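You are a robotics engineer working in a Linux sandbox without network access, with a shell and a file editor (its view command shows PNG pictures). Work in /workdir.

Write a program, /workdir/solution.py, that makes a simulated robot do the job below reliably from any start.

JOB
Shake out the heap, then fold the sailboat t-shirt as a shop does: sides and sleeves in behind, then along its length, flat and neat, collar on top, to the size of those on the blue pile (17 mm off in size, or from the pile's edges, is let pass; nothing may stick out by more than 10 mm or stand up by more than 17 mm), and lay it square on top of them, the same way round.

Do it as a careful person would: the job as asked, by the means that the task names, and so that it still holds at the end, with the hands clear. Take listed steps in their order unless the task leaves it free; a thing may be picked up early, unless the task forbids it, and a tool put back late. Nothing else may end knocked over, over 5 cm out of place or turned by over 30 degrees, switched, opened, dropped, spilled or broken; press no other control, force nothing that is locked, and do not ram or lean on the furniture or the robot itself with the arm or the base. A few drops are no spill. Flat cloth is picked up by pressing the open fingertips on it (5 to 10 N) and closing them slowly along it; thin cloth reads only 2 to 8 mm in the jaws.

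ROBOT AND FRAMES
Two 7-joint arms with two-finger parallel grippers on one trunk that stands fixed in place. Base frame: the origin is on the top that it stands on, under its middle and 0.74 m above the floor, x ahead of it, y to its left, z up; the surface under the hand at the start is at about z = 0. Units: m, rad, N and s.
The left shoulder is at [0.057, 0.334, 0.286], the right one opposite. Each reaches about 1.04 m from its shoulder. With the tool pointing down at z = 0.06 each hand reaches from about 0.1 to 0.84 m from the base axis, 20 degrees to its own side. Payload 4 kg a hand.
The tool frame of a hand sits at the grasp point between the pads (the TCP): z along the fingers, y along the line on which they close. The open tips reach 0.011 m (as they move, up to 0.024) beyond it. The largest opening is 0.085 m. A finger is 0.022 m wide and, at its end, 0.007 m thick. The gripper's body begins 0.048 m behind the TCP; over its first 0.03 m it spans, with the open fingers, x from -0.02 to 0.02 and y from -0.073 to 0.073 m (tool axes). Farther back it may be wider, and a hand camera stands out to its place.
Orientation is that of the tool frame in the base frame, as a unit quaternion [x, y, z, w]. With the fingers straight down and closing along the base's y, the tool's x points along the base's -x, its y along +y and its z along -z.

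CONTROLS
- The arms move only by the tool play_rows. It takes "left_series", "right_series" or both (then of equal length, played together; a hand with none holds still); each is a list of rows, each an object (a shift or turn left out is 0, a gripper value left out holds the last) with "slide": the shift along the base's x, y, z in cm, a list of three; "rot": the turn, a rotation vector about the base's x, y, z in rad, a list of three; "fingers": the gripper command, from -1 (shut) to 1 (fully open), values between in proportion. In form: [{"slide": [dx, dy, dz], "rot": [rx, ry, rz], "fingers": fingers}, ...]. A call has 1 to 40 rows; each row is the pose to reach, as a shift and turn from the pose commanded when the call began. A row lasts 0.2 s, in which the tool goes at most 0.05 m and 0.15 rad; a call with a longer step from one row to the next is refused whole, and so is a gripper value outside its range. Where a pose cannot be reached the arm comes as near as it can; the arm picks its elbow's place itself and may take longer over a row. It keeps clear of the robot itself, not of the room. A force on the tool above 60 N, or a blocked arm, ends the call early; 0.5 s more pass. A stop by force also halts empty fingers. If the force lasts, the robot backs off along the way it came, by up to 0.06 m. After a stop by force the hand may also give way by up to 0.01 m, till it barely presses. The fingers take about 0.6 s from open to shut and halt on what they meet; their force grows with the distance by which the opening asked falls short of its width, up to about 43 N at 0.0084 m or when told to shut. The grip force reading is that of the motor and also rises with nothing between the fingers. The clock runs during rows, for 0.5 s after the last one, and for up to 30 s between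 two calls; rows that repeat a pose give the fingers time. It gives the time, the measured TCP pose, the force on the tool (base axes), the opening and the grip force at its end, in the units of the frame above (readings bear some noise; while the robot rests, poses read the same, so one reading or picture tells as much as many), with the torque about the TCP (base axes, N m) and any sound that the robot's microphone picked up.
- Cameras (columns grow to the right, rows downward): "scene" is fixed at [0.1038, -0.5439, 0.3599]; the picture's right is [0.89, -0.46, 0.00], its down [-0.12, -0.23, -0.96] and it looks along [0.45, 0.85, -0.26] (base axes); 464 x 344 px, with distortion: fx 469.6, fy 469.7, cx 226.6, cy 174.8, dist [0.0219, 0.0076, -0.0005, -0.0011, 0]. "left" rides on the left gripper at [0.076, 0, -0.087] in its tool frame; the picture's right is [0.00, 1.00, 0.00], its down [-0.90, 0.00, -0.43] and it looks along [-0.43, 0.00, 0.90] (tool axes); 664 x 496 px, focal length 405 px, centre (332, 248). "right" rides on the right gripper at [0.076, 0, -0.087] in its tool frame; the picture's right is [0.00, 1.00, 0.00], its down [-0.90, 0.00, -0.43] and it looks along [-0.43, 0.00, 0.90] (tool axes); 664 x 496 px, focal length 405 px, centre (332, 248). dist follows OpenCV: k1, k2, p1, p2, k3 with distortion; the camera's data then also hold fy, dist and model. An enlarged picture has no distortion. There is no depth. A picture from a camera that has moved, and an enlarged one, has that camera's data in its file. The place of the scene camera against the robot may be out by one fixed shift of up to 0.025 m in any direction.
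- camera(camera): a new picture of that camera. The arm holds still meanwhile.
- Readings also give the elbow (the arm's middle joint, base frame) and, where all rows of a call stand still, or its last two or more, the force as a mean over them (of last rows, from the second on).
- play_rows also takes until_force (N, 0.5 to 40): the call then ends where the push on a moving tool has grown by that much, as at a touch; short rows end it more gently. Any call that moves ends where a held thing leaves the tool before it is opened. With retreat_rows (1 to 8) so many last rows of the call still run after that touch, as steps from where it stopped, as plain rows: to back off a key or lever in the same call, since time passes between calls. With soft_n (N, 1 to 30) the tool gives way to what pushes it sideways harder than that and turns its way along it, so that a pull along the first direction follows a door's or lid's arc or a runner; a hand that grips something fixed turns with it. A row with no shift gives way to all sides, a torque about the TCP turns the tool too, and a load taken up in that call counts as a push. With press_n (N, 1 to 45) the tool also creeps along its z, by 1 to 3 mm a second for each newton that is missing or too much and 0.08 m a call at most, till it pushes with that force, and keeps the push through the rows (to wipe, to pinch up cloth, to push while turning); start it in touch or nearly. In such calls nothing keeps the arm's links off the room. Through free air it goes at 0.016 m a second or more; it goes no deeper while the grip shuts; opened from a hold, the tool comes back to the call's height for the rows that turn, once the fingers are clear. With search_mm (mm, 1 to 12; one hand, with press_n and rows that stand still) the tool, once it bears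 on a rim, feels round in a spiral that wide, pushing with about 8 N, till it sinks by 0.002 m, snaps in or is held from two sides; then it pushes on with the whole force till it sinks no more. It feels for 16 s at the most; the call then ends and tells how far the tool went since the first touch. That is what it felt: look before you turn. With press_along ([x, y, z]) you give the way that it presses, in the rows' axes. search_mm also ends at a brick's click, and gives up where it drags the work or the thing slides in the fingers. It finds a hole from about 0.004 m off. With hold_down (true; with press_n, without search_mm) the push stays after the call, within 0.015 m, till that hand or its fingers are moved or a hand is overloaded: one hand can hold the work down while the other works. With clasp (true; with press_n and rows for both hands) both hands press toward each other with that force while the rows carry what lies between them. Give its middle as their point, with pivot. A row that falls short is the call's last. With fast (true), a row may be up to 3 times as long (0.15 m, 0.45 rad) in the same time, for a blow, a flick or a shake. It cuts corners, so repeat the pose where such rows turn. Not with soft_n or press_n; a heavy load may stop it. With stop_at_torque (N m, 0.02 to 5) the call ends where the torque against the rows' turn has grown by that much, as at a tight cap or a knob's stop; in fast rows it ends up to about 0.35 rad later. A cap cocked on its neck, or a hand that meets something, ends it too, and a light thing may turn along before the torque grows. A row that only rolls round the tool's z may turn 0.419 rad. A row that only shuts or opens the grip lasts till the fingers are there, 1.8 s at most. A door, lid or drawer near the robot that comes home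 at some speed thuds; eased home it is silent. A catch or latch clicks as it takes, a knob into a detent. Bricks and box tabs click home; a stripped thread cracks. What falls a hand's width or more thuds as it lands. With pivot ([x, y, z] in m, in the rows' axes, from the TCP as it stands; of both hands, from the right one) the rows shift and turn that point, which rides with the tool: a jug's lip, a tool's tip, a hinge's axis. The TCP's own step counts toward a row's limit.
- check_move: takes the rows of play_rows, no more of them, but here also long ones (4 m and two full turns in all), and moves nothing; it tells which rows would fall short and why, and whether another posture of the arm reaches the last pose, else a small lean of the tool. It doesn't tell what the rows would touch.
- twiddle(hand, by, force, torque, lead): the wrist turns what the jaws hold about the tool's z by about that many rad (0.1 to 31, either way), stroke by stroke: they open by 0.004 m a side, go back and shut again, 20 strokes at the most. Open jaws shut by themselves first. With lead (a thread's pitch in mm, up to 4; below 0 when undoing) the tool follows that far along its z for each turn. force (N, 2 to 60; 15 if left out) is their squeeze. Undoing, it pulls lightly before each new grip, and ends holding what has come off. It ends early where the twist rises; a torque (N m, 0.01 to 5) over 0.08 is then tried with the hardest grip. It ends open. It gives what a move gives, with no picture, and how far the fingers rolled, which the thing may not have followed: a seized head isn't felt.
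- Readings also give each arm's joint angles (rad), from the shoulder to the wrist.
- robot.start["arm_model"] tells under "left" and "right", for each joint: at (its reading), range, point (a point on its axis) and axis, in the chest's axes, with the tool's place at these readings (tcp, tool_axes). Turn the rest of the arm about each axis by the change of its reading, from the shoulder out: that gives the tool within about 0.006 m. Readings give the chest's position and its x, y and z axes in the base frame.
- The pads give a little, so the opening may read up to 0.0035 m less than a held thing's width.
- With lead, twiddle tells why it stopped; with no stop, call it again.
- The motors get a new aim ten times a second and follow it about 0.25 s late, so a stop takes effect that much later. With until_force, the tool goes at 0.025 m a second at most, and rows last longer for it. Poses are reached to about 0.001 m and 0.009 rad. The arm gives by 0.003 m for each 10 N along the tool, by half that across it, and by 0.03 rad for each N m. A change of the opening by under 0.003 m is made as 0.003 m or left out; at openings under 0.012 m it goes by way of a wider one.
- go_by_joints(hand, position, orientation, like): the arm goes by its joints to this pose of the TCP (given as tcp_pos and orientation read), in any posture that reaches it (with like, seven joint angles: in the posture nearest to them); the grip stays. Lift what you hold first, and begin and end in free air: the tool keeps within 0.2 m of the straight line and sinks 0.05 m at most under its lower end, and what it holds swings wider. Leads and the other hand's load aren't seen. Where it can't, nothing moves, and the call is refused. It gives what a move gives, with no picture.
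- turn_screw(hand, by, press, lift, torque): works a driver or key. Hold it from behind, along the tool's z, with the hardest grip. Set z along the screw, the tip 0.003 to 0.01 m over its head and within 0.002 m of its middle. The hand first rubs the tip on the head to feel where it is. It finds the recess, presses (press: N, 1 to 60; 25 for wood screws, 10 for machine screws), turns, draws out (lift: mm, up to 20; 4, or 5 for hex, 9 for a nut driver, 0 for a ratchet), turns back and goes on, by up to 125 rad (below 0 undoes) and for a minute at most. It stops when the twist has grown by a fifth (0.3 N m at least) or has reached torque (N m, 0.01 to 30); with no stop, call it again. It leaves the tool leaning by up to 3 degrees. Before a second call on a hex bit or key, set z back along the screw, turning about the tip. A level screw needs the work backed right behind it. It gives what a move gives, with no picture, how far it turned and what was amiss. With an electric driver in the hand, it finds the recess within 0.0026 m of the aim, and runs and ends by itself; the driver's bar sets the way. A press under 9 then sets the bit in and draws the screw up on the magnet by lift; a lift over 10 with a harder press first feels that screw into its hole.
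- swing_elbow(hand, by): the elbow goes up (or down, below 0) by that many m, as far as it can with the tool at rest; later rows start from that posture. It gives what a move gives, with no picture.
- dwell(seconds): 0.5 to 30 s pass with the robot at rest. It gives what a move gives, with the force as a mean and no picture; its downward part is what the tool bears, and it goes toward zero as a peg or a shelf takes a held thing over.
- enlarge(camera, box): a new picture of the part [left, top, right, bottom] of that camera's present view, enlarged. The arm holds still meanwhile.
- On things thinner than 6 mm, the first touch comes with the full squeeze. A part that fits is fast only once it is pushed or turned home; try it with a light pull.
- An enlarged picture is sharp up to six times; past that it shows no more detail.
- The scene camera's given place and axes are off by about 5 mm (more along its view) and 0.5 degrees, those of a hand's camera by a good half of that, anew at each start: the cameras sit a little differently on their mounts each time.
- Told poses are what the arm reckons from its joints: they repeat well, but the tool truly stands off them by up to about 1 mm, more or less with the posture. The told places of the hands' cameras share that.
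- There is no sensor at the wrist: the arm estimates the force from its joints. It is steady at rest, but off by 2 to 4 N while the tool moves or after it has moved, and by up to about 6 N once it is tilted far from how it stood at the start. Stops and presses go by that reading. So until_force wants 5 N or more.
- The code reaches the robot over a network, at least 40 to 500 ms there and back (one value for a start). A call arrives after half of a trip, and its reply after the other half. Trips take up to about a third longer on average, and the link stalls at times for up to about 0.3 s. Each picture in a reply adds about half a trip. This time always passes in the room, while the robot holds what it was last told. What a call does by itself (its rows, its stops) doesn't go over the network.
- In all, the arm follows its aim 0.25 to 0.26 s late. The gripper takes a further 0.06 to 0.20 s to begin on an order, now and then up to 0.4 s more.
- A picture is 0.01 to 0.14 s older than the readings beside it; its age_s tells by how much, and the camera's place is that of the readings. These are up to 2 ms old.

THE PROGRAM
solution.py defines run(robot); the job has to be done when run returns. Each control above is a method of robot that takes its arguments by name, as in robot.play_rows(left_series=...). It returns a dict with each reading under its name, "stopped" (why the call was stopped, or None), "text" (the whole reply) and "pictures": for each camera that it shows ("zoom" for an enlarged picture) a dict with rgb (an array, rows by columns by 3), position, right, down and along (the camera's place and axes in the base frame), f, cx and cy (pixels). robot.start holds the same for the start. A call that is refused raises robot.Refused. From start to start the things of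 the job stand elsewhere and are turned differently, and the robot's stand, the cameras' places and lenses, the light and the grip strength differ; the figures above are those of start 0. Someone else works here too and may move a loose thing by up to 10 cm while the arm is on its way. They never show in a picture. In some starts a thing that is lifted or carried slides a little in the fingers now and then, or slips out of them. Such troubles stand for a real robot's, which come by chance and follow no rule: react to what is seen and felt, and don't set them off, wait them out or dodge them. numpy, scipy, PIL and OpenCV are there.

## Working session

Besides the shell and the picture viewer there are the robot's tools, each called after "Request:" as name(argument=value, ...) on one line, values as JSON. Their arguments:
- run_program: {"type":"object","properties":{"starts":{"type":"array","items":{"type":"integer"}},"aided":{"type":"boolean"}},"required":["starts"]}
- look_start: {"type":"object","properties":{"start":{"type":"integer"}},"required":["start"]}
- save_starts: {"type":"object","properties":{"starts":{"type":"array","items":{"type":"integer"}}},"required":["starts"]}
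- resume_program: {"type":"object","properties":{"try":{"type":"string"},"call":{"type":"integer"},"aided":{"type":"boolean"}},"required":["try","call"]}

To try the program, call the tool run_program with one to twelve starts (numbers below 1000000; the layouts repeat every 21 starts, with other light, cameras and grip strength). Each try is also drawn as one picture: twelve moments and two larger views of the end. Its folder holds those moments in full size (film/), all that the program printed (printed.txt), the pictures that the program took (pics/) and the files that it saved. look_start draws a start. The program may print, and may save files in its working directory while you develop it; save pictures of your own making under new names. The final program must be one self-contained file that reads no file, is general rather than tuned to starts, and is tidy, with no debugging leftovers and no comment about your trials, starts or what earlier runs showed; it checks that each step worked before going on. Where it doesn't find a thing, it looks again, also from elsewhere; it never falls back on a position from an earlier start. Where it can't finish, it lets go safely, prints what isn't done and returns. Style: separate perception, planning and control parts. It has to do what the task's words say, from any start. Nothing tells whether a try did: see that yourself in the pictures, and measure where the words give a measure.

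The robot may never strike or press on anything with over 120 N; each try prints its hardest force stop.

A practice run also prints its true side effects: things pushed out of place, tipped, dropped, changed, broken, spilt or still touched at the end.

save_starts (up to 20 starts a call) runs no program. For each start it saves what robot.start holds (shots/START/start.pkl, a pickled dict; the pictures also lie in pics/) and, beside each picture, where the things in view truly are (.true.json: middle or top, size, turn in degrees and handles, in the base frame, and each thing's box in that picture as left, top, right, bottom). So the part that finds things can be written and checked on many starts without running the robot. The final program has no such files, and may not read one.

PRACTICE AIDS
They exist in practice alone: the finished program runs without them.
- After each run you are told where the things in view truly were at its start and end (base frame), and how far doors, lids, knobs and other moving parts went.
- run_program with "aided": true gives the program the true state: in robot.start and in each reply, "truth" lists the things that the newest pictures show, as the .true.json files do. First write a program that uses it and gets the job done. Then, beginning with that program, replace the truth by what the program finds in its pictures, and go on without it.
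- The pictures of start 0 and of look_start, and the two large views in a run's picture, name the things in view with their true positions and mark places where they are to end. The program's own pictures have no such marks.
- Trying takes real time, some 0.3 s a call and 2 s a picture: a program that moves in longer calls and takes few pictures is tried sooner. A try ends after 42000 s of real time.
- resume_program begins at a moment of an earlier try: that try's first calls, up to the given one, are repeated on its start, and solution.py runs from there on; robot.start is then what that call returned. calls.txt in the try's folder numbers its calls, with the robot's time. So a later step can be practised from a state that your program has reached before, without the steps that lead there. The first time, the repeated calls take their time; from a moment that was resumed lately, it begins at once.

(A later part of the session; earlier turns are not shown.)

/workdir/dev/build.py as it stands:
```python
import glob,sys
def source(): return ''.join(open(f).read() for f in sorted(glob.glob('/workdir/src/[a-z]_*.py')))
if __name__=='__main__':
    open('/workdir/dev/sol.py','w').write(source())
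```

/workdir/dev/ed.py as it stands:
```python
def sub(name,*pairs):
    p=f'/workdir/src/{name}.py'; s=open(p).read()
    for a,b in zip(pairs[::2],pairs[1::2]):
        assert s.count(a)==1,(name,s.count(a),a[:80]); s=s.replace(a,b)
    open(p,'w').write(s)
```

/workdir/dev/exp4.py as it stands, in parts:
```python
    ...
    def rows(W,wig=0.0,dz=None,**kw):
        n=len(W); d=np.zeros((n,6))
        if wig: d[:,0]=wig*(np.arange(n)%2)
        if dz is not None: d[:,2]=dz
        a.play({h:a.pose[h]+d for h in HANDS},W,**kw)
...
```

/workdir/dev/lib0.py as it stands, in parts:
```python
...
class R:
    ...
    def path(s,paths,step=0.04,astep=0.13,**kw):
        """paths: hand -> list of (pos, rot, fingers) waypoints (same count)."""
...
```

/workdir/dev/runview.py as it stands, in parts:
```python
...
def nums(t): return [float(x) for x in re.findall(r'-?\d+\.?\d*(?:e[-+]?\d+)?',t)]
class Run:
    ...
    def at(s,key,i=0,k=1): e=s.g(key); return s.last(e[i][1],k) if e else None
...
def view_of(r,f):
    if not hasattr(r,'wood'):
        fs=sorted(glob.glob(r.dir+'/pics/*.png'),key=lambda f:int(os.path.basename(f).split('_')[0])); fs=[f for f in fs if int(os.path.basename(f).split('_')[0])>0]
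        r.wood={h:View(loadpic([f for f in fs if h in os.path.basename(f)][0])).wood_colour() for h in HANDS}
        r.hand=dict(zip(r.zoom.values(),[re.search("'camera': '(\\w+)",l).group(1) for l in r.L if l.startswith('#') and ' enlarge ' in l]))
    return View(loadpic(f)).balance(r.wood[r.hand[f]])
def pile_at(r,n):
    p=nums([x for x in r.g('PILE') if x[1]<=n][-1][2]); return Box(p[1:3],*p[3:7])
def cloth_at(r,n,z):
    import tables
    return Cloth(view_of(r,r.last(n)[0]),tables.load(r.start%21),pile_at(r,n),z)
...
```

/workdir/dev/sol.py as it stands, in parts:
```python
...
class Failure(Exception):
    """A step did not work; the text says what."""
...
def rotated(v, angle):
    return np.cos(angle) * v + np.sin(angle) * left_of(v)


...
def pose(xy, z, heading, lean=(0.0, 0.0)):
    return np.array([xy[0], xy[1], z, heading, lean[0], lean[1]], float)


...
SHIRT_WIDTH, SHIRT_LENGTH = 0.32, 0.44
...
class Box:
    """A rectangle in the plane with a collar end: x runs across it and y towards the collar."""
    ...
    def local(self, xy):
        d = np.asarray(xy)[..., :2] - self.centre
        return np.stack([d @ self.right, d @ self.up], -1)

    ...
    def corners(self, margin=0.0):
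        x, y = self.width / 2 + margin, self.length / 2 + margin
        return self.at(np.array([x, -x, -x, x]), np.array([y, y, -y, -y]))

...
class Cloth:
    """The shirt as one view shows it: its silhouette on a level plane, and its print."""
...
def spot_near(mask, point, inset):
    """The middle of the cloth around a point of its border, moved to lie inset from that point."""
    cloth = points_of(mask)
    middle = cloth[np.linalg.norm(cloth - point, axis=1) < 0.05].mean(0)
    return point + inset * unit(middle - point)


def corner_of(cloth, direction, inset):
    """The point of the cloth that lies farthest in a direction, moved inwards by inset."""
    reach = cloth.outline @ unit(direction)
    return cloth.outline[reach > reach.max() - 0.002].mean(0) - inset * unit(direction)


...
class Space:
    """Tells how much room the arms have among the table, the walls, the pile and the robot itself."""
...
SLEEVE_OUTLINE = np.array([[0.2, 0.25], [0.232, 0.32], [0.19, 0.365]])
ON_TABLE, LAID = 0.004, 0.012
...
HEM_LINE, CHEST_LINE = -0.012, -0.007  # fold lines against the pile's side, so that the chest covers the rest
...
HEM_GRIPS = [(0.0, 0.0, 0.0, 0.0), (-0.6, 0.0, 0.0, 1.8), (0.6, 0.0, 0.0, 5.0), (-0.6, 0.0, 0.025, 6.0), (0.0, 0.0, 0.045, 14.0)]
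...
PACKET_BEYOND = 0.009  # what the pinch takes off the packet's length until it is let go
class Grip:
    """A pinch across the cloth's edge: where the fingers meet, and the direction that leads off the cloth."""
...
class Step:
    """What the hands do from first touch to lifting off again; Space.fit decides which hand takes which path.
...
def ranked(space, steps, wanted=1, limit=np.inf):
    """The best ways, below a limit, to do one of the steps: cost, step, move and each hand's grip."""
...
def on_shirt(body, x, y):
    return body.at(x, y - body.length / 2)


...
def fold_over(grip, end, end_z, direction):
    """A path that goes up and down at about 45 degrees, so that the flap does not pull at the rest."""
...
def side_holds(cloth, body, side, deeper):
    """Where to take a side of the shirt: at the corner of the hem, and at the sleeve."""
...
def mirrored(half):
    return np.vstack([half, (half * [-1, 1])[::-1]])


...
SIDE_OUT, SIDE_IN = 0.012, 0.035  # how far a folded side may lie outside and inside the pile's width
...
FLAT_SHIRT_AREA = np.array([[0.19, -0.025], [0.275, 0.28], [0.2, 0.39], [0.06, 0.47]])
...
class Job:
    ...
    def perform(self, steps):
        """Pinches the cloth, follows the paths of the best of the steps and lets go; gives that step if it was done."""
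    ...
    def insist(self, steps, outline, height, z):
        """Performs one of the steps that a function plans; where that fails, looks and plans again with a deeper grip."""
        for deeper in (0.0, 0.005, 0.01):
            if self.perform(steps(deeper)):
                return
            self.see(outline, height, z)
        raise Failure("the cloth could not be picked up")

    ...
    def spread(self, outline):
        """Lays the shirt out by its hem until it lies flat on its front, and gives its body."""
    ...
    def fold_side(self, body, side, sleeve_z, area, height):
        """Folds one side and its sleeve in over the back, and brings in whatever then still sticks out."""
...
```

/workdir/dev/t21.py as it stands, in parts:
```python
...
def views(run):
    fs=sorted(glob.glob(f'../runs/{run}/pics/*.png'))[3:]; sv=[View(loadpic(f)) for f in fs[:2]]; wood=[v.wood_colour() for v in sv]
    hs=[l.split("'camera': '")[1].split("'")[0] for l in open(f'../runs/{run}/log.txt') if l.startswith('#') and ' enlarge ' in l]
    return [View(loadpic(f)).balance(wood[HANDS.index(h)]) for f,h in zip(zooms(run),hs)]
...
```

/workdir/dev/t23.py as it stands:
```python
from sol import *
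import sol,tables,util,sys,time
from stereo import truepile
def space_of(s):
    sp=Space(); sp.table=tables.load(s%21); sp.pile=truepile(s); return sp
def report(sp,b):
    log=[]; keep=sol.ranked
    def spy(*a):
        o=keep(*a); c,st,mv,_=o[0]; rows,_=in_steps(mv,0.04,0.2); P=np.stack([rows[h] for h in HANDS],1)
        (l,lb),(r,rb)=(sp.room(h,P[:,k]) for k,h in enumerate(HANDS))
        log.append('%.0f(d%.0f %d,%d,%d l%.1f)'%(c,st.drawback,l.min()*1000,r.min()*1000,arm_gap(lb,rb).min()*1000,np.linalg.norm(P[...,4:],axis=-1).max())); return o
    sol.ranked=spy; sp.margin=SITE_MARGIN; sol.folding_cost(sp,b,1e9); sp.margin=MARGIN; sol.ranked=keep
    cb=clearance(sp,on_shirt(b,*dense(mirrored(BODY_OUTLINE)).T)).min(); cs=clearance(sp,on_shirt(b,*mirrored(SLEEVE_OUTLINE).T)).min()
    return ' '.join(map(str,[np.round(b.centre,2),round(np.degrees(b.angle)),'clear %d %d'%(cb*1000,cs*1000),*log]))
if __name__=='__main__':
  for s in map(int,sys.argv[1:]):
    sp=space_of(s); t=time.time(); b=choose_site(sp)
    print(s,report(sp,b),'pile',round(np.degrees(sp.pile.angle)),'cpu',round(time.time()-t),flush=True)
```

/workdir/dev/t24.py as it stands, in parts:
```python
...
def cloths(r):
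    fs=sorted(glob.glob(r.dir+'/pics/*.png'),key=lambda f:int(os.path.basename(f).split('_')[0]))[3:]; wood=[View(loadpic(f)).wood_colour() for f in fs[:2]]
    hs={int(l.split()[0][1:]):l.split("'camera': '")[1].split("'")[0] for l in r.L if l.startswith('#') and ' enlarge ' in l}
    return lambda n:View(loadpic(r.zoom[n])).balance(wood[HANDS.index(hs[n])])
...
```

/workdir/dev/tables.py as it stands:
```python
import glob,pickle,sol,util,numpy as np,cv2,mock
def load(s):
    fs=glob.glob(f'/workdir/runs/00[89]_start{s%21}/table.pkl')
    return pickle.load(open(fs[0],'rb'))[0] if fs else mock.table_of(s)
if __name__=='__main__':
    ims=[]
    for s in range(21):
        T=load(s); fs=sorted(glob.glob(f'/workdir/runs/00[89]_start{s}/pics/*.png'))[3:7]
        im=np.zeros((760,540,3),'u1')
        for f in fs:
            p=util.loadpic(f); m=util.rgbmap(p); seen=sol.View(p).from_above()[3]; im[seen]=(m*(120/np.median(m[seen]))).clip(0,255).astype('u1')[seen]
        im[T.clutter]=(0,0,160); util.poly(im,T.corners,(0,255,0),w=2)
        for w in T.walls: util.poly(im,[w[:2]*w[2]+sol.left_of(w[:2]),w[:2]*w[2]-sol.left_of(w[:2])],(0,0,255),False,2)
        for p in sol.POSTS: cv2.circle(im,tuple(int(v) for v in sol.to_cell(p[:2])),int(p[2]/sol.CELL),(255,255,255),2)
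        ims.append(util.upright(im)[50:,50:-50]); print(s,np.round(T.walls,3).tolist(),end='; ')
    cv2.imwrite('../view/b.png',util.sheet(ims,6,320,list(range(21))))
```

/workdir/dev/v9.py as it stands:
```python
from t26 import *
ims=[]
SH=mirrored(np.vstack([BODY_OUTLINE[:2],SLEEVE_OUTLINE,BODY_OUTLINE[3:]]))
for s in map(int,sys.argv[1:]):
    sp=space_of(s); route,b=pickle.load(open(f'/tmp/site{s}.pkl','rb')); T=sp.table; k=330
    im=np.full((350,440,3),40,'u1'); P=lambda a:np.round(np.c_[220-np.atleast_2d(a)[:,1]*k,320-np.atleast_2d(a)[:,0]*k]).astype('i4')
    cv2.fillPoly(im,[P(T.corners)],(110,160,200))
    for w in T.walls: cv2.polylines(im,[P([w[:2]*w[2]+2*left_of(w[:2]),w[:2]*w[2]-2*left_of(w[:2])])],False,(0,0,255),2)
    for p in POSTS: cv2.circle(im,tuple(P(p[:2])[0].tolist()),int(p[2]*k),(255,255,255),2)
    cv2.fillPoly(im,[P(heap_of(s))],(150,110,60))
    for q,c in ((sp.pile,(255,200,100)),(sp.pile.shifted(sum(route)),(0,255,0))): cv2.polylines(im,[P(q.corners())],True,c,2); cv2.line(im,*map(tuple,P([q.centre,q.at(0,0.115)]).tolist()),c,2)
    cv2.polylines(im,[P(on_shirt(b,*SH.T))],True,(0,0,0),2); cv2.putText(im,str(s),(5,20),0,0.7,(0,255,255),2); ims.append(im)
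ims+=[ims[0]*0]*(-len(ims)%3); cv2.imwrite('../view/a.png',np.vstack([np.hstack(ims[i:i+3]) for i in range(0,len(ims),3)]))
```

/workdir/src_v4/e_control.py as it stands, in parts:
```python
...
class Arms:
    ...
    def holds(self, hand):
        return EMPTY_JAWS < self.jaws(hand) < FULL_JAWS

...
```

```bash
cd /workdir/dev; cat > t39.py <<'E'
import sys,pickle
from runview import *
import tables
from t35 import mask_of
np.set_printoptions(precision=0,suppress=True,linewidth=200); rows=[]
for d in sorted(sum((glob.glob(f'/workdir/runs/{b}_start*') for b in sys.argv[1:]),[])):
    n=os.path.basename(d)
    try: r=Run(n)
    except Exception as e: continue
    if not(r.g('STACK') and r.g('PACKET')): continue
    s=r.g('STACK')[0]; pile=pile_at(r,s[1]); k=nums(r.g('PACKET')[-1][2]); st=nums(r.g('STRIP')[-1][2]); o=np.array(nums(s[2])[1:5])*1e3
    O=[]
    for f in r.at('STACK',0,2):
        c=Cloth(view_of(r,f),tables.load(r.start%21),pile,pile.height+0.017); x,y=pile.local(c.outline).T; O.append(np.array([x.max()-0.0945,-x.min()-0.0945,y.max()-0.1145,-y.min()-0.1145])*1e3)
    cam=pile.local(view_of(r,r.at('STACK',0,2)[0]).place)*1e3
    row=np.r_[k[3]*1e3,k[4]*1e3,(k[1]+k[4]/2-st[4]/2)*1e3,O[0],O[1]]; rows.append(row)
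    print(n[1:3]+n[-3:],row[:3].round().astype(int),O[0].round().astype(int),O[1].round().astype(int),'cam',cam.round().astype(int),'pile',round(pile.width*1e3),round(pile.length*1e3),round(pile.height*1e3))
E
python t39.py 018 019 020 | sed 's/  */ /g'
```

```text
18296 [ 183 237 -279] [-9 11 -1 15] [-7 10 0 15] cam [0 0] pile 192 229 46
18299 [ 168 227 -265] [ -4 -1 1 -12] [ 0 8 0 -14] cam [-134 -148] pile 191 232 34
18300 [ 186 218 -272] [-6 1 10 -4] [-4 1 0 -6] cam [ -8 199] pile 189 229 44
18302 [ 177 222 -282] [-32 30 33 -34] [-32 60 35 -34] cam [-1 1] pile 191 232 38
18304 [ 185 224 -285] [-4 0 0 -1] [-4 0 -3 0] cam [ 1 -1] pile 190 231 40
18308 [ 184 221 -278] [14 -7 7 -8] [15 -8 7 -8] cam [1 0] pile 193 231 35
18309 [ 185 222 -273] [-5 6 -4 -2] [-5 6 -8 -3] cam [25 95] pile 192 230 41
18310 [ 183 224 -266] [-1 0 0 -6] [-1 0 -6 -7] cam [-85 -52] pile 191 231 40
18311 [ 181 236 -274] [ 0 -7 -5 3] [ 2 -5 -5 3] cam [-1 0] pile 191 231 41
18313 [ 192 230 -266] [ 12 3 19 -23] [ 13 5 20 -25] cam [-14 97] pile 192 231 36
19315 [ 185 222 -278] [ 3 -3 -1 -4] [ 0 1 -1 -5] cam [34 94] pile 192 231 31
19316 [ 178 225 -278] [ -4 1 -11 0] [-5 1 2 1] cam [-99 9] pile 192 230 34
19318 [ 185 220 -281] [ 25 -23 -2 -5] [ 25 -23 -4 -7] cam [25 96] pile 192 232 31
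19319 [ 186 228 -273] [ 19 -15 -3 0] [ 18 -15 7 2] cam [22 97] pile 193 230 37
19321 [ 194 234 -266] [ 1 6 13 -4] [ 1 5 9 -6] cam [-147 136] pile 191 231 42
19322 [ 187 230 -278] [ 4 6 12 -26] [ 4 10 11 -25] cam [-92 40] pile 192 232 36
19323 [ 180 210 -272] [ 7 -11 -5 -12] [ 3 0 -7 -12] cam [0 0] pile 190 230 37
19324 [ 175 238 -277] [-4 10 -7 3] [ -3 8 -18 1] cam [-201 1] pile 188 229 36
19328 [ 176 222 -264] [-19 8 -6 6] [-18 12 -2 7] cam [-48 88] pile 190 230 35
19334 [ 174 226 -268] [-18 9 4 -4] [-17 9 3 -3] cam [-14 99] pile 191 229 42
19335 [ 184 210 -277] [ 8 0 4 -22] [ 8 0 8 -22] cam [2 0] pile 190 230 35
20337 [ 181 220 -276] [-5 2 -6 -4] [-5 1 0 -4] cam [-102 8] pile 191 229 39
20340 [ 190 223 -270] [ -1 3 1 -13] [ -1 6 2 -13] cam [25 96] pile 192 230 36
20342 [ 184 224 -282] [4 6 1 4] [ 3 6 -3 2] cam [-147 136] pile 189 229 36
20343 [ 192 242 -276] [12 2 4 4] [ 14 -13 4 4] cam [-92 39] pile 193 230 39
20344 [ 191 229 -279] [ 4 4 -5 -3] [ 7 2 -6 -1] cam [-1 2] pile 191 232 42
20346 [ 193 222 -278] [ 4 12 -6 -2] [ 4 12 -2 -3] cam [-1 1] pile 191 229 39
20347 [ 183 210 -273] [ 12 -10 1 -6] [13 0 2 -5] cam [14 98] pile 192 230 39
20349 [ 190 215 -282] [ -1 11 25 -30] [ -1 11 27 -29] cam [-86 -48] pile 191 231 36
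20352 [ 190 220 -284] [ 1 5 -6 3] [ 2 5 -3 7] cam [0 1] pile 193 231 37
20355 [ 178 224 -284] [10 -9 1 -3] [12 1 1 -3] cam [-14 99] pile 192 232 34
20356 [ 178 218 -272] [ -2 -10 -9 -9] [ -2 -10 1 -8] cam [1 0] pile 191 230 39
```

```bash
cd /workdir; cp -r src src_v6; cd dev; cat ed.py; cat > /tmp/e1.py <<'E'
from ed import sub
sub('d_plan',
'''HEM_LINE, CHEST_LINE = -0.012, -0.007  # fold lines against the pile's side, so that the chest covers the rest
''','''FOLD_LINE = np.array([-0.015, -0.007])  # against the pile's side, at hem and chest: the chest is to cover the rest
SKEW_TAKES = 0.008  # how much farther in the fold comes for each radian that the sleeve's grip is skewed
''',
'''HEM_GRIPS = [(0.0, 0.0, 0.0, 0.0), (-0.6, 0.0, 0.0, 1.8), (0.6, 0.0, 0.0, 5.0), (-0.6, 0.0, 0.025, 6.0), (0.0, 0.0, 0.045, 14.0)]
SLEEVE_GRIPS = [(0.0, 0.0, 0.0, 0.0), (0.6, 0.0, 0.0, 1.8), (-0.6, 0.0, 0.018, 4.0), (0.6, 0.02, 0.0, 12.0),
                (-0.6, 0.02, 0.018, 14.0), (0.6, 0.04, 0.0, 25.0), (-0.6, 0.04, 0.018, 27.0)]
FALLS_SHORT = 0.062''','''HEM_GRIPS = [(0.0, 0.0, 0.0, 0.0), (-0.6, 0.0, 0.0, 1.8), (0.6, 0.0, 0.0, 5.0), (-0.6, 0.0, 0.025, 6.0),
             (-1.57, -0.006, 0.013, 9.0), (0.0, 0.0, 0.045, 14.0)]
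SLEEVE_GRIPS = [(0.0, 0.0, 0.0, 0.0), (0.6, 0.0, 0.0, 1.8), (-0.6, 0.0, 0.018, 4.0), (1.57, 0.0, -0.018, 7.0),
                (0.6, 0.02, 0.0, 12.0), (-0.6, 0.02, 0.018, 14.0), (1.57, 0.018, -0.018, 17.0), (0.6, 0.04, 0.0, 40.0)]
FALLS_SHORT = 0.072''',
'''    return np.column_stack([grip.place + np.outer(share, span), z, grip.pose[3] - 2 * skew * share, leans])
''','''    mirror_turn = -2 * skew if abs(skew) < 1.2 else 0.0
    return np.column_stack([grip.place + np.outer(share, span), z, grip.pose[3] + mirror_turn * share, leans])
''',
'''def side_folds(holds, body, side, pile, sleeve_z=0.018):
    """Ways to fold one side in over the back."""
    def variants(hold, choices, line, end_z):
''','''def fold_line(pile):
    """How far from the middle line a side is to be folded, at the hem and at the chest."""
    return pile.width / 2 + FOLD_LINE


def second_fold_line(cloth, body, pile):
    """The same for the right side, so that it makes up for most of what the left one lies off."""
    found = [np.median(cloth.reaches(body, -1, y + np.linspace(-0.03, 0.03, 7))) for y in (-0.16, 0.1)]
    return fold_line(pile) + np.clip(0.7 * (fold_line(pile) - found), -0.012, 0.012)


def side_folds(holds, body, side, line, sleeve_z=0.018):
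    """Ways to fold one side in over the back."""
    def variants(hold, choices, half, end_z, skew_takes):
''',
'''            end = body.at(side * (pile.width + 2 * line) - x, y)
''','''            end = body.at(2 * side * (half + skew_takes * min(abs(skew), 0.6)) - x, y)
''',
'''variants(holds[0], HEM_GRIPS, HEM_LINE, LAID),
                                  variants(holds[1], SLEEVE_GRIPS, CHEST_LINE, sleeve_z)):''',
'''variants(holds[0], HEM_GRIPS, line[0], LAID, 0.0),
                                  variants(holds[1], SLEEVE_GRIPS, line[1], sleeve_z, SKEW_TAKES)):''',
'''def tucks(cloth, body, side, half):
    """Ways to bring in the part of a folded side that lies farthest beyond half the width."""
    tip = corner_of(cloth, side * body.right, 0.0)
    excess = side * body.local(tip)[0] - half
    for skew in (0.0, 0.6, -0.6):
        grip = Grip(spot_near(cloth.mask, tip, 0.02), rotated(side * body.right, skew))
        end = grip.place - max(2 * (excess - 0.02), excess) * side * body.right
        yield Step([grip], [fold_over(grip, end, 0.018, -side * body.right)], 0.036, 0.02, drawback=3 * abs(skew))
''','''def tucks(cloth, tip, excess, outward):
    """Ways to bring in a tip that sticks out of a folded side by excess."""
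    for skew in (0.0, 0.6, -0.6):
        grip = Grip(spot_near(cloth.mask, tip, 0.02), rotated(outward, skew))
        end = grip.place - max(2 * (excess - 0.02), excess + 0.01) * outward
        yield Step([grip], [fold_over(grip, end, 0.018, -outward)], 0.036, 0.02, drawback=3 * abs(skew))
''',
'''    ends = pile.at(x, (y + y.mean()) / 2 - PACKET_BEYOND)
''','''    crumpled = (pile.length - packet.length) / 2  # about so much of a difference in length goes as the packet hangs
    ends = pile.at(x, (y + y.mean() - crumpled) / 2 - PACKET_BEYOND)
''',
'''            *(side_folds([on_shirt(body, side * x, y) for x, y in ((0.137, 0.013), (0.19, 0.315))], body, side, pile)
              for side in (1, -1)),''','''            *(side_folds(on_shirt(body, side * np.array([0.137, 0.19]), np.array([0.013, 0.315])), body, side, fold_line(pile))
              for side in (1, -1)),''')
sub('b_perception',
'''class Stack:''','''def side_edge(cloth, body, side, half):
    """Of a folded side: its least reach, and the point that sticks out most beyond half or its own line, and how far."""
    heights = np.linspace(-0.19, 0.15, 18)
    reaches = cloth.reaches(body, side, heights)
    slope, offset = stats.theilslopes(reaches, heights, method="joint")[:2]
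    x, y = body.local(cloth.outline).T
    excess = side * x - np.minimum(half, offset + slope * y)
    return reaches.min(), cloth.outline[excess.argmax()], excess.max()


class Stack:''',
'''        self.cloth = Cloth(views[0], table, pile, pile.height + 0.017)
        if not self.cloth.found:
            raise Failure("the shirt was not seen on the pile")
        x, y = pile.local(self.cloth.outline).T
        self.overhang = np.array([x.max(), -x.min(), y.max(), -y.min()]) - np.repeat([pile.width, pile.length], 2) / 2
''','''        cloths = [Cloth(view, table, pile, pile.height + 0.017) for view in views]
        self.cloth = cloths[0]
        if not self.cloth.found:
            raise Failure("the shirt was not seen on the pile")
        outlines = [pile.local(cloth.outline).T for cloth in cloths if cloth is self.cloth or cloth.whole]
        extents = np.mean([[x.max(), -x.min(), y.max(), -y.min()] for x, y in outlines], axis=0)
        self.overhang = extents - np.repeat([pile.width, pile.length], 2) / 2
''')
sub('f_job',
'''SIDE_OUT, SIDE_IN = 0.012, 0.035  # how far a folded side may lie outside and inside the pile's width''',
'''SIDE_OUT, SIDE_IN = 0.019, 0.028  # how far a folded side may lie outside and inside its line''',
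'''    def fold_side(self, body, side, sleeve_z, area, height):''','''    def fold_side(self, body, side, line, sleeve_z, area, height):''',
'''        pile, flat_area = self.space.pile, on_shirt(body, *mirrored(FLAT_SHIRT_AREA).T)
        self.insist(lambda deeper: side_folds(side_holds(self.cloth, body, side, deeper), body, side, pile, sleeve_z),
                    flat_area, 0.48, 0.004)
''','''        self.insist(lambda deeper: side_folds(side_holds(self.cloth, body, side, deeper), body, side, line, sleeve_z),
                    flat_area(body), 0.48, 0.004)
''',
'''            if self.cloth.reaches(body, side, np.linspace(-0.19, 0.15, 18)).min() < pile.width / 2 - SIDE_IN:
                break
            if np.max(side * body.local(self.cloth.outline)[:, 0]) < pile.width / 2 + SIDE_OUT:
                return
            if tucks_left:
                self.perform(tucks(self.cloth, body, side, pile.width / 2 + CHEST_LINE))
''','''            least, tip, excess = side_edge(self.cloth, body, side, line[1])
            if least < line.mean() - SIDE_IN:
                break
            if excess < SIDE_OUT:
                return
            if tucks_left:
                self.perform(tucks(self.cloth, tip, excess, side * body.right))
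''',
'''        self.fold_side(body, -1, 0.016, on_shirt(body, *mirrored(FLAT_SHIRT_AREA).T), 0.48)
        self.fold_side(body, 1, 0.022, Box(body.centre, body.angle, 0.26, 0.48).corners(), 0.4)
''','''        self.fold_side(body, -1, fold_line(self.space.pile), 0.016, flat_area(body), 0.48)
        line = second_fold_line(self.cloth, body, self.space.pile)
        self.fold_side(body, 1, line, 0.022, Box(body.centre, body.angle, 0.26, 0.48).corners(), 0.4)
''',
'''                outline = on_shirt(self.site, *mirrored(FLAT_SHIRT_AREA).T)
''','''                outline = flat_area(self.site)
''',
'''FLAT_SHIRT_AREA = np.array([[0.19, -0.025], [0.275, 0.28], [0.2, 0.39], [0.06, 0.47]])


''','''

def flat_area(body):
    """The outline within which the shirt lies when it is spread."""
    return on_shirt(body, *mirrored(np.array([[0.19, -0.025], [0.275, 0.28], [0.2, 0.39], [0.06, 0.47]])).T)


''')
E
PYTHONPATH=. python /tmp/e1.py && python build.py; python -c "import scipy; print(scipy.__version__)"
cat > t40.py <<'E'
import sys,pickle
from runview import *
import tables
np.set_printoptions(precision=0,suppress=True,linewidth=200); EX=[]
for d in sorted(sum((glob.glob(f'/workdir/runs/{b}_start*') for b in sys.argv[1:]),[])):
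    n=os.path.basename(d)
    try: r=Run(n)
    except Exception as e: continue
    if not r.g('STRIP') or len(r.g('BODY'))>1: continue
    b=r.body; n0=r.g('BODY')[0][1]; m=r.g('STRIP')[0][1]; pile=pile_at(r,n0); t=''
    D=[x[1] for x in r.g('DID') if n0<=x[1]<=m and 'True' in x[2]]
    for side,dn in zip((-1,1,1),D):
        c=cloth_at(r,[x for x in r.g('SEEN') if x[1]>dn][0][1],0.008); l,tip,e=side_edge(c,b,side,pile.width/2-0.007); t+=' | %d %d'%(l*1e3,e*1e3)
        if side<0: t+=str((second_fold_line(c,b,pile)-fold_line(pile))*1e3)
    if r.start%21 in(5,6,20,1,19):
        sp=Space(); sp.table=tables.load(r.start%21); sp.pile=pile
        for side,dn in zip((-1,1),D):
            pl=[x for x in r.g('PLAN') if x[1]<dn][-1]; c0=cloth_at(r,pl[1],0.004)
            cost,st,mv,_=ranked(sp,side_folds(side_holds(c0,b,side,0),b,side,fold_line(pile)))[0]; t+=' L%d was d%s now %.0f d%.0f'%(r.start%21,pl[2].split()[2],cost,st.drawback)
    print(n[1:3]+n[-3:],t)
E
python t40.py 018 019 020
```

```text
def sub(name,*pairs):
    p=f'/workdir/src/{name}.py'; s=open(p).read()
    for a,b in zip(pairs[::2],pairs[1::2]):
        assert s.count(a)==1,(name,s.count(a),a[:80]); s=s.replace(a,b)
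    open(p,'w').write(s)
1.16.1
18296  | 85 0[-4.  2.] | 83 0
18299  | 71 0[6. 9.] | 72 0 L5 was d6.8 now 9 d7 L5 was d6.8 now 19 d12
18300  | 78 5[0. 7.] | 80 1 L6 was d6.8 now 8 d5 L6 was d6.8 now 11 d7
18302  | 79 1[-0.  6.] | 84 2
18304  | 85 2[-7.  1.] | 85 0
18308  | 84 0[-4.  3.] | 79 0
18309  | 87 4[-7. -3.] | 84 0
18310  | 90 6[-10.  -3.] | 73 0
18311  | 77 1[-1.  7.] | 88 0
18313  | 80 1[-1.  5.] | 81 6 L19 was d1.8 now 4 d2 L19 was d1.8 now 3 d2
18314  | 86 2[-6.  1.] | 68 8 L20 was d1.8 now 5 d2 L20 was d1.8 now 6 d2
19315  | 75 0[2. 3.] | 88 1
19316  | 76 6[0. 8.] | 86 5 L1 was d6.8 now 6 d5 L1 was d6.8 now 9 d7
19318  | 72 0[3. 1.] | 74 1
19319  | 78 0[-2.  7.] | 85 5
19320  | 77 0[1. 3.] | 63 6 L5 was d1.8 now 7 d2 L5 was d11.8 now 23 d12
19321  | 72 7[-5. 10.] | 66 3 L6 was d6.8 now 7 d5 L6 was d6.8 now 12 d9
19322  | 90 7[-9. -2.] | 76 0
19323  | 79 0[-1.  5.] | 79 0
19324  | 78 0[0. 5.] | 81 1
19328  | 70 0[4. 2.] | 85 1
19334  | 76 0[0. 8.] | 81 3 L19 was d1.8 now 4 d2 L19 was d1.8 now 3 d2
19335  | 83 2[-3. -2.] | 69 9 L20 was d1.8 now 4 d2 L20 was d1.8 now 10 d7
20337  | 78 1[0. 1.] | 79 2 L1 was d5.0 now 6 d5 L1 was d12.0 now 9 d7
20340  | 87 2[-6. -1.] | 85 6
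20341  | 79 0[-0.  5.] | 75 51 | 63 24 L5 was d1.8 now 3 d2 L5 was d32.0 now 16 d7
20342  | 87 8[-12.   0.] | 77 1 L6 was d9.0 now 11 d9 L6 was d1.8 now 7 d2
20343  | 88 3[-9. -1.] | 90 5
20344  | 85 0[-5.  1.] | 89 11
20346  | 85 4[-7. -2.] | 80 5
20347  | 87 3[-8.  0.] | 80 4
20349  | 75 11[2. 9.] | 85 5
20352  | 80 0[-2.  5.] | 91 6
20355  | 72 3[ 3. 10.] | 80 1 L19 was d1.8 now 3 d2 L19 was d1.8 now 3 d2
20356  | 83 0[-2. -0.] | 73 0 L20 was d1.8 now 3 d2 L20 was d27.0 now 21 d12
```

```bash
cd /workdir/dev; (python t26.py 5 1 3 7 9 11 13 15 17 19 > /tmp/o5 2>&1 &  python t26.py 20 0 2 4 6 8 10 12 14 16 18 > /tmp/o20 2>&1; wait); cat /tmp/o5 /tmp/o20 | sort -n | sed 's/  */ /g'
```

```text
Still running in the background as job /tmp/bash_jobs.1000/73bffb836836 (pid 14997).
```

```bash
cat /tmp/bash_jobs.1000/73bffb836836/stdout
```

```text
0 11 [0. 0.]:47 [-0.15 -0.05]:17 legs 2 cpu 53 [ 0.38 -0.09] 100 clear 25 48 6(d0 24,9,32) 4(d0 16,41,30) 1(d0 45,38,128) 2(d2 44,24,128) 3(d0 21,30,25)
1 2 [0. 0.]:50 [0. 0.]:50 legs 0 cpu 5 [ 0.31 -0.1 ] 90 clear 14 -5 8(d0 18,10,21) 5(d0 33,21,23) 10(d7 27,22,78) 11(d7 26,20,112) 3(d0 18,21,20)
2 31 [0. 0.]:47 [ 0. -0.15]:21 legs 1 cpu 68 [ 0.4 -0.1] 80 clear 25 77 8(d0 26,17,20) 2(d0 35,22,22) 2(d0 19,24,55) 1(d0 47,19,59) 8(d0 29,21,20)
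3 1 [0. 0.]:22 [0. 0.]:22 legs 0 cpu 21 [ 0.48 -0.13] 90 clear 30 19 6(d0 8,22,30) 9(d0 42,31,19) 3(d2 34,20,178) 0(d0 45,29,126) 3(d0 23,22,21)
4 7 [0. 0.]:48 [-0.15 -0.05]:20 legs 2 cpu 36 [ 0.36 -0.09] 100 clear 27 34 7(d0 19,8,25) 3(d0 25,25,21) 1(d0 43,22,128) 6(d5 42,35,80) 3(d0 21,26,21)
5 19 [0. 0.]:252 [ 0.1 -0.05]:64 legs 2 cpu 93 [ 0.43 -0.16] 40 clear 13 -27 2(d0 21,24,37) 4(d0 31,20,19) 22(d12 4,30,20) 7(d0 6,19,114) 9(d2 10,23,26)
6 1 [0. 0.]:90 [0. 0.]:90 legs 0 cpu 20 [ 0.31 -0.1 ] 90 clear 14 -23 25(d0 6,10,13) 4(d0 33,21,23) 12(d9 29,23,108) 11(d7 26,20,112) 19(d6 18,26,20)
7 1 [0. 0.]:30 [0. 0.]:30 legs 0 cpu 18 [ 0.42 -0.11] 0 clear 28 36 5(d0 19,20,57) 16(d0 21,6,11) 1(d0 42,54,22) 1(d0 48,54,20) 7(d2 18,19,19)
8 1 [0. 0.]:29 [0. 0.]:29 legs 0 cpu 14 [ 0.44 -0.13] 350 clear 38 0 7(d0 18,20,79) 7(d0 32,21,17) 0(d0 29,54,35) 2(d2 48,26,30) 8(d2 20,20,24)
9 20 [0. 0.]:36 [ 0. -0.1]:14 legs 1 cpu 80 [ 0.47 -0.08] 100 clear 25 49 4(d0 22,18,23) 4(d0 39,48,20) 1(d0 51,25,128) 0(d0 52,39,126) 5(d0 31,22,22)
10 26 [0. 0.]:135 [0.25 0.05]:51 legs 2 cpu 114 [ 0.45 -0.16] 40 clear 27 -38 1(d0 23,19,56) 5(d0 34,18,12) 17(d7 22,19,85) 9(d7 21,22,87) 3(d0 21,20,28)
11 1 [0. 0.]:29 [0. 0.]:29 legs 0 cpu 15 [ 0.37 -0.11] 90 clear 26 20 9(d0 17,11,19) 6(d0 31,19,30) 4(d2 37,19,112) 6(d5 46,21,80) 4(d0 23,21,23)
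12 1 [0. 0.]:20 [0. 0.]:20 legs 0 cpu 24 [ 0.48 -0.12] 90 clear 25 120 7(d0 6,18,32) 7(d0 28,39,21) 1(d0 44,20,80) 0(d0 50,28,78) 4(d0 33,28,20)
13 8 [0. 0.]:33 [0. 0.]:33 legs 0 cpu 16 [ 0.37 -0.11] 100 clear 18 44 10(d0 22,5,36) 9(d0 9,21,22) 2(d0 47,29,119) 6(d5 46,36,80) 3(d0 19,21,20)
14 9 [0. 0.]:105 [-0.25 -0.05]:25 legs 2 cpu 103 [ 0.35 -0.1 ] 90 clear 27 37 7(d0 25,12,34) 3(d0 35,21,30) 2(d0 41,20,78) 6(d5 38,16,80) 6(d2 19,27,18)
15 51 [0. 0.]:43 [ 0. -0.1]:16 legs 1 cpu 134 [ 0.53 -0.1 ] 100 clear 30 84 7(d0 26,16,23) 5(d0 20,39,20) 1(d0 44,23,127) 0(d0 45,48,126) 3(d0 30,29,22)
16 26 [0. 0.]:160 [ 0.2 -0.05]:56 legs 2 cpu 140 [ 0.45 -0.16] 40 clear 24 -39 2(d0 23,17,56) 4(d0 33,20,19) 17(d7 21,19,85) 12(d7 21,22,87) 4(d0 21,25,20)
17 1 [0. 0.]:17 [0. 0.]:17 legs 0 cpu 41 [0.42 0.14] 330 clear 36 15 2(d0 20,22,92) 6(d2 24,25,20) 1(d0 26,27,103) 6(d4 23,20,38) 2(d0 22,20,29)
18 1 [0. 0.]:24 [0. 0.]:24 legs 0 cpu 38 [ 0.39 -0.11] 90 clear 33 78 7(d0 20,13,22) 3(d0 28,21,23) 1(d0 41,27,79) 2(d0 43,14,43) 10(d2 35,23,21)
19 1 [0. 0.]:59 [0. 0.]:59 legs 0 cpu 18 [ 0.39 -0.06] 40 clear 23 -28 5(d0 12,20,26) 4(d0 18,19,20) 3(d2 41,33,113) 9(d2 1,32,113) 25(d6 21,17,17)
20 32 [0. 0.]:391 [ 0.2 -0.05]:64 legs 2 cpu 183 [ 0.39 -0.16] 30 clear 26 -11 2(d0 19,20,41) 15(d0 23,2,27) 11(d7 21,20,80) 5(d2 25,25,60) 23(d2 4,20,7)
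```

```bash
cd /workdir/dev; cat > /tmp/e2.py <<'E'
from ed import sub
sub('d_plan','''(mirrored(SLEEVE_OUTLINE) - [0.0, SHIRT_LENGTH / 2], 0.015, 300)]''','''(mirrored(SLEEVE_OUTLINE) - [0.0, SHIRT_LENGTH / 2], 0.01, 550)]''')
E
PYTHONPATH=. python /tmp/e2.py && python build.py; (python t26.py 5 10 1 19 8 > /tmp/o5 2>&1 &  python t26.py 20 16 6 > /tmp/o20 2>&1; wait); cat /tmp/o5 /tmp/o20 | sort -n | sed 's/  */ /g'; python v9.py 5 10 16 20 1 6 19 8 7
```

```text
1 2 [0. 0.]:52 [0. 0.]:52 legs 0 cpu 5 [ 0.31 -0.1 ] 90 clear 14 -5 8(d0 18,10,21) 5(d0 33,21,23) 10(d7 27,22,78) 11(d7 26,20,112) 3(d0 18,21,20)
5 19 [0. 0.]:180 [ 0.1 -0.05]:72 legs 2 cpu 93 [ 0.43 -0.16] 40 clear 13 -27 2(d0 21,24,37) 4(d0 31,20,19) 22(d12 4,30,20) 7(d0 6,19,114) 9(d2 10,23,26)
6 1 [0. 0.]:95 [0. 0.]:95 legs 0 cpu 23 [ 0.3 -0.09] 90 clear 6 -13 12(d0 16,11,22) 14(d5 11,17,18) 12(d7 22,23,78) 13(d7 20,18,112) 20(d9 17,20,17)
8 1 [0. 0.]:30 [0. 0.]:30 legs 0 cpu 17 [ 0.44 -0.13] 350 clear 38 0 7(d0 18,20,79) 7(d0 32,21,17) 0(d0 29,54,35) 2(d2 48,26,30) 8(d2 20,20,24)
10 26 [0. 0.]:136 [0.25 0.05]:58 legs 2 cpu 112 [ 0.47 -0.14] 40 clear 26 -38 2(d0 25,23,40) 3(d0 20,21,19) 14(d7 22,36,96) 9(d7 21,26,89) 3(d0 21,20,28)
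16 26 [0. 0.]:166 [ 0.2 -0.05]:59 legs 2 cpu 137 [ 0.37 -0.2 ] 50 clear 4 7 3(d0 17,20,49) 18(d6 9,16,14) 9(d2 23,32,63) 3(d0 22,19,38) 11(d6 23,24,18)
19 1 [0. 0.]:67 [0. 0.]:67 legs 0 cpu 23 [ 0.39 -0.06] 40 clear 23 -28 5(d0 12,20,26) 4(d0 18,19,20) 3(d2 41,33,113) 9(d2 1,32,113) 25(d6 21,17,17)
20 32 [0. 0.]:303 [ 0.2 -0.05]:67 legs 2 cpu 172 [ 0.39 -0.14] 30 clear 8 2 4(d0 23,20,29) 11(d0 20,12,27) 9(d4 24,20,35) 5(d2 28,24,90) 23(d2 4,20,7)
```

View /workdir/view/a.png

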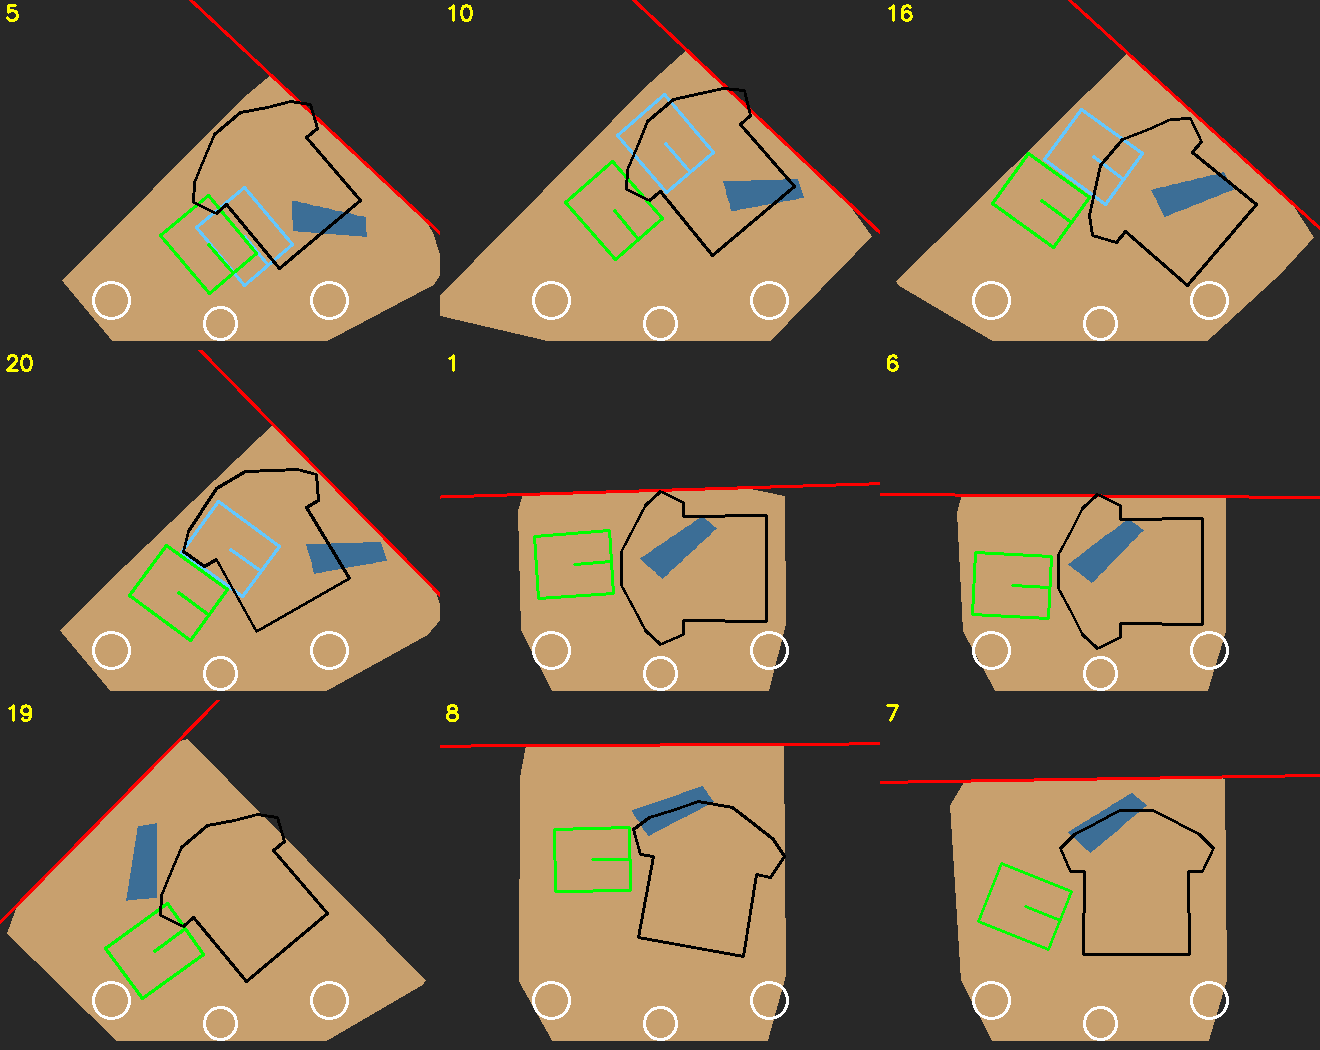

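```bash
cd /workdir/dev; cat > /tmp/e2.py <<'E'
from ed import sub
sub('d_plan','''(mirrored(SLEEVE_OUTLINE) - [0.0, SHIRT_LENGTH / 2], 0.01, 550)]''','''*((SLEEVE_OUTLINE * [side, 1] - [0.0, SHIRT_LENGTH / 2], 0.012, 350) for side in (1, -1))]''')
E
PYTHONPATH=. python /tmp/e2.py && python build.py; (python t26.py 5 10 1 19 8 > /tmp/o5 2>&1 &  python t26.py 20 16 6 > /tmp/o20 2>&1; wait); cat /tmp/o5 /tmp/o20 | sort -n | sed 's/  */ /g'; python v9.py 5 10 16 20 6 19
```

```text
1 2 [0. 0.]:59 [0. 0.]:59 legs 0 cpu 5 [ 0.32 -0.11] 100 clear 24 -5 19(d0 12,3,20) 7(d0 23,24,22) 14(d4 18,17,196) 6(d5 32,31,80) 3(d0 18,20,20)
5 19 [0. 0.]:234 [ 0.1 -0.05]:80 legs 2 cpu 105 [ 0.43 -0.18] 40 clear 23 -41 3(d0 25,17,44) 5(d0 26,14,19) 29(d12 12,14,21) 5(d2 10,27,60) 11(d2 10,23,26)
6 1 [0. 0.]:108 [0. 0.]:108 legs 0 cpu 14 [ 0.29 -0.11] 100 clear 25 -35 42(d0 -4,2,18) 6(d0 34,20,22) 14(d4 20,17,196) 11(d9 27,26,64) 17(d6 19,26,14)
8 43 [0. 0.]:32 [ 0.05 -0.1 ]:13 legs 2 cpu 138 [ 0.42 -0.07] 90 clear 31 108 3(d0 27,20,29) 3(d0 24,33,23) 1(d0 29,23,45) 1(d0 46,33,58) 5(d0 34,19,21)
10 26 [0. 0.]:155 [0.25 0.05]:68 legs 2 cpu 136 [ 0.41 -0.17] 30 clear 23 -29 5(d0 24,10,16) 9(d0 27,12,22) 11(d7 19,22,86) 12(d7 24,22,76) 3(d0 21,19,28)
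16 26 [0. 0.]:169 [ 0.2 -0.05]:59 legs 2 cpu 126 [ 0.37 -0.2 ] 50 clear 4 7 3(d0 17,20,49) 18(d6 9,16,14) 9(d2 23,32,63) 3(d0 22,19,38) 11(d6 23,24,18)
19 1 [0. 0.]:70 [0. 0.]:70 legs 0 cpu 22 [ 0.41 -0.05] 40 clear 28 -35 8(d0 12,20,26) 4(d0 18,21,11) 3(d2 36,35,113) 3(d2 15,20,113) 27(d6 21,17,17)
20 32 [0. 0.]:303 [0.2 0. ]:72 legs 1 cpu 170 [ 0.41 -0.17] 40 clear 29 -22 1(d0 21,19,51) 7(d0 22,17,20) 16(d7 11,25,77) 5(d2 30,20,60) 29(d8 1,20,11)
```

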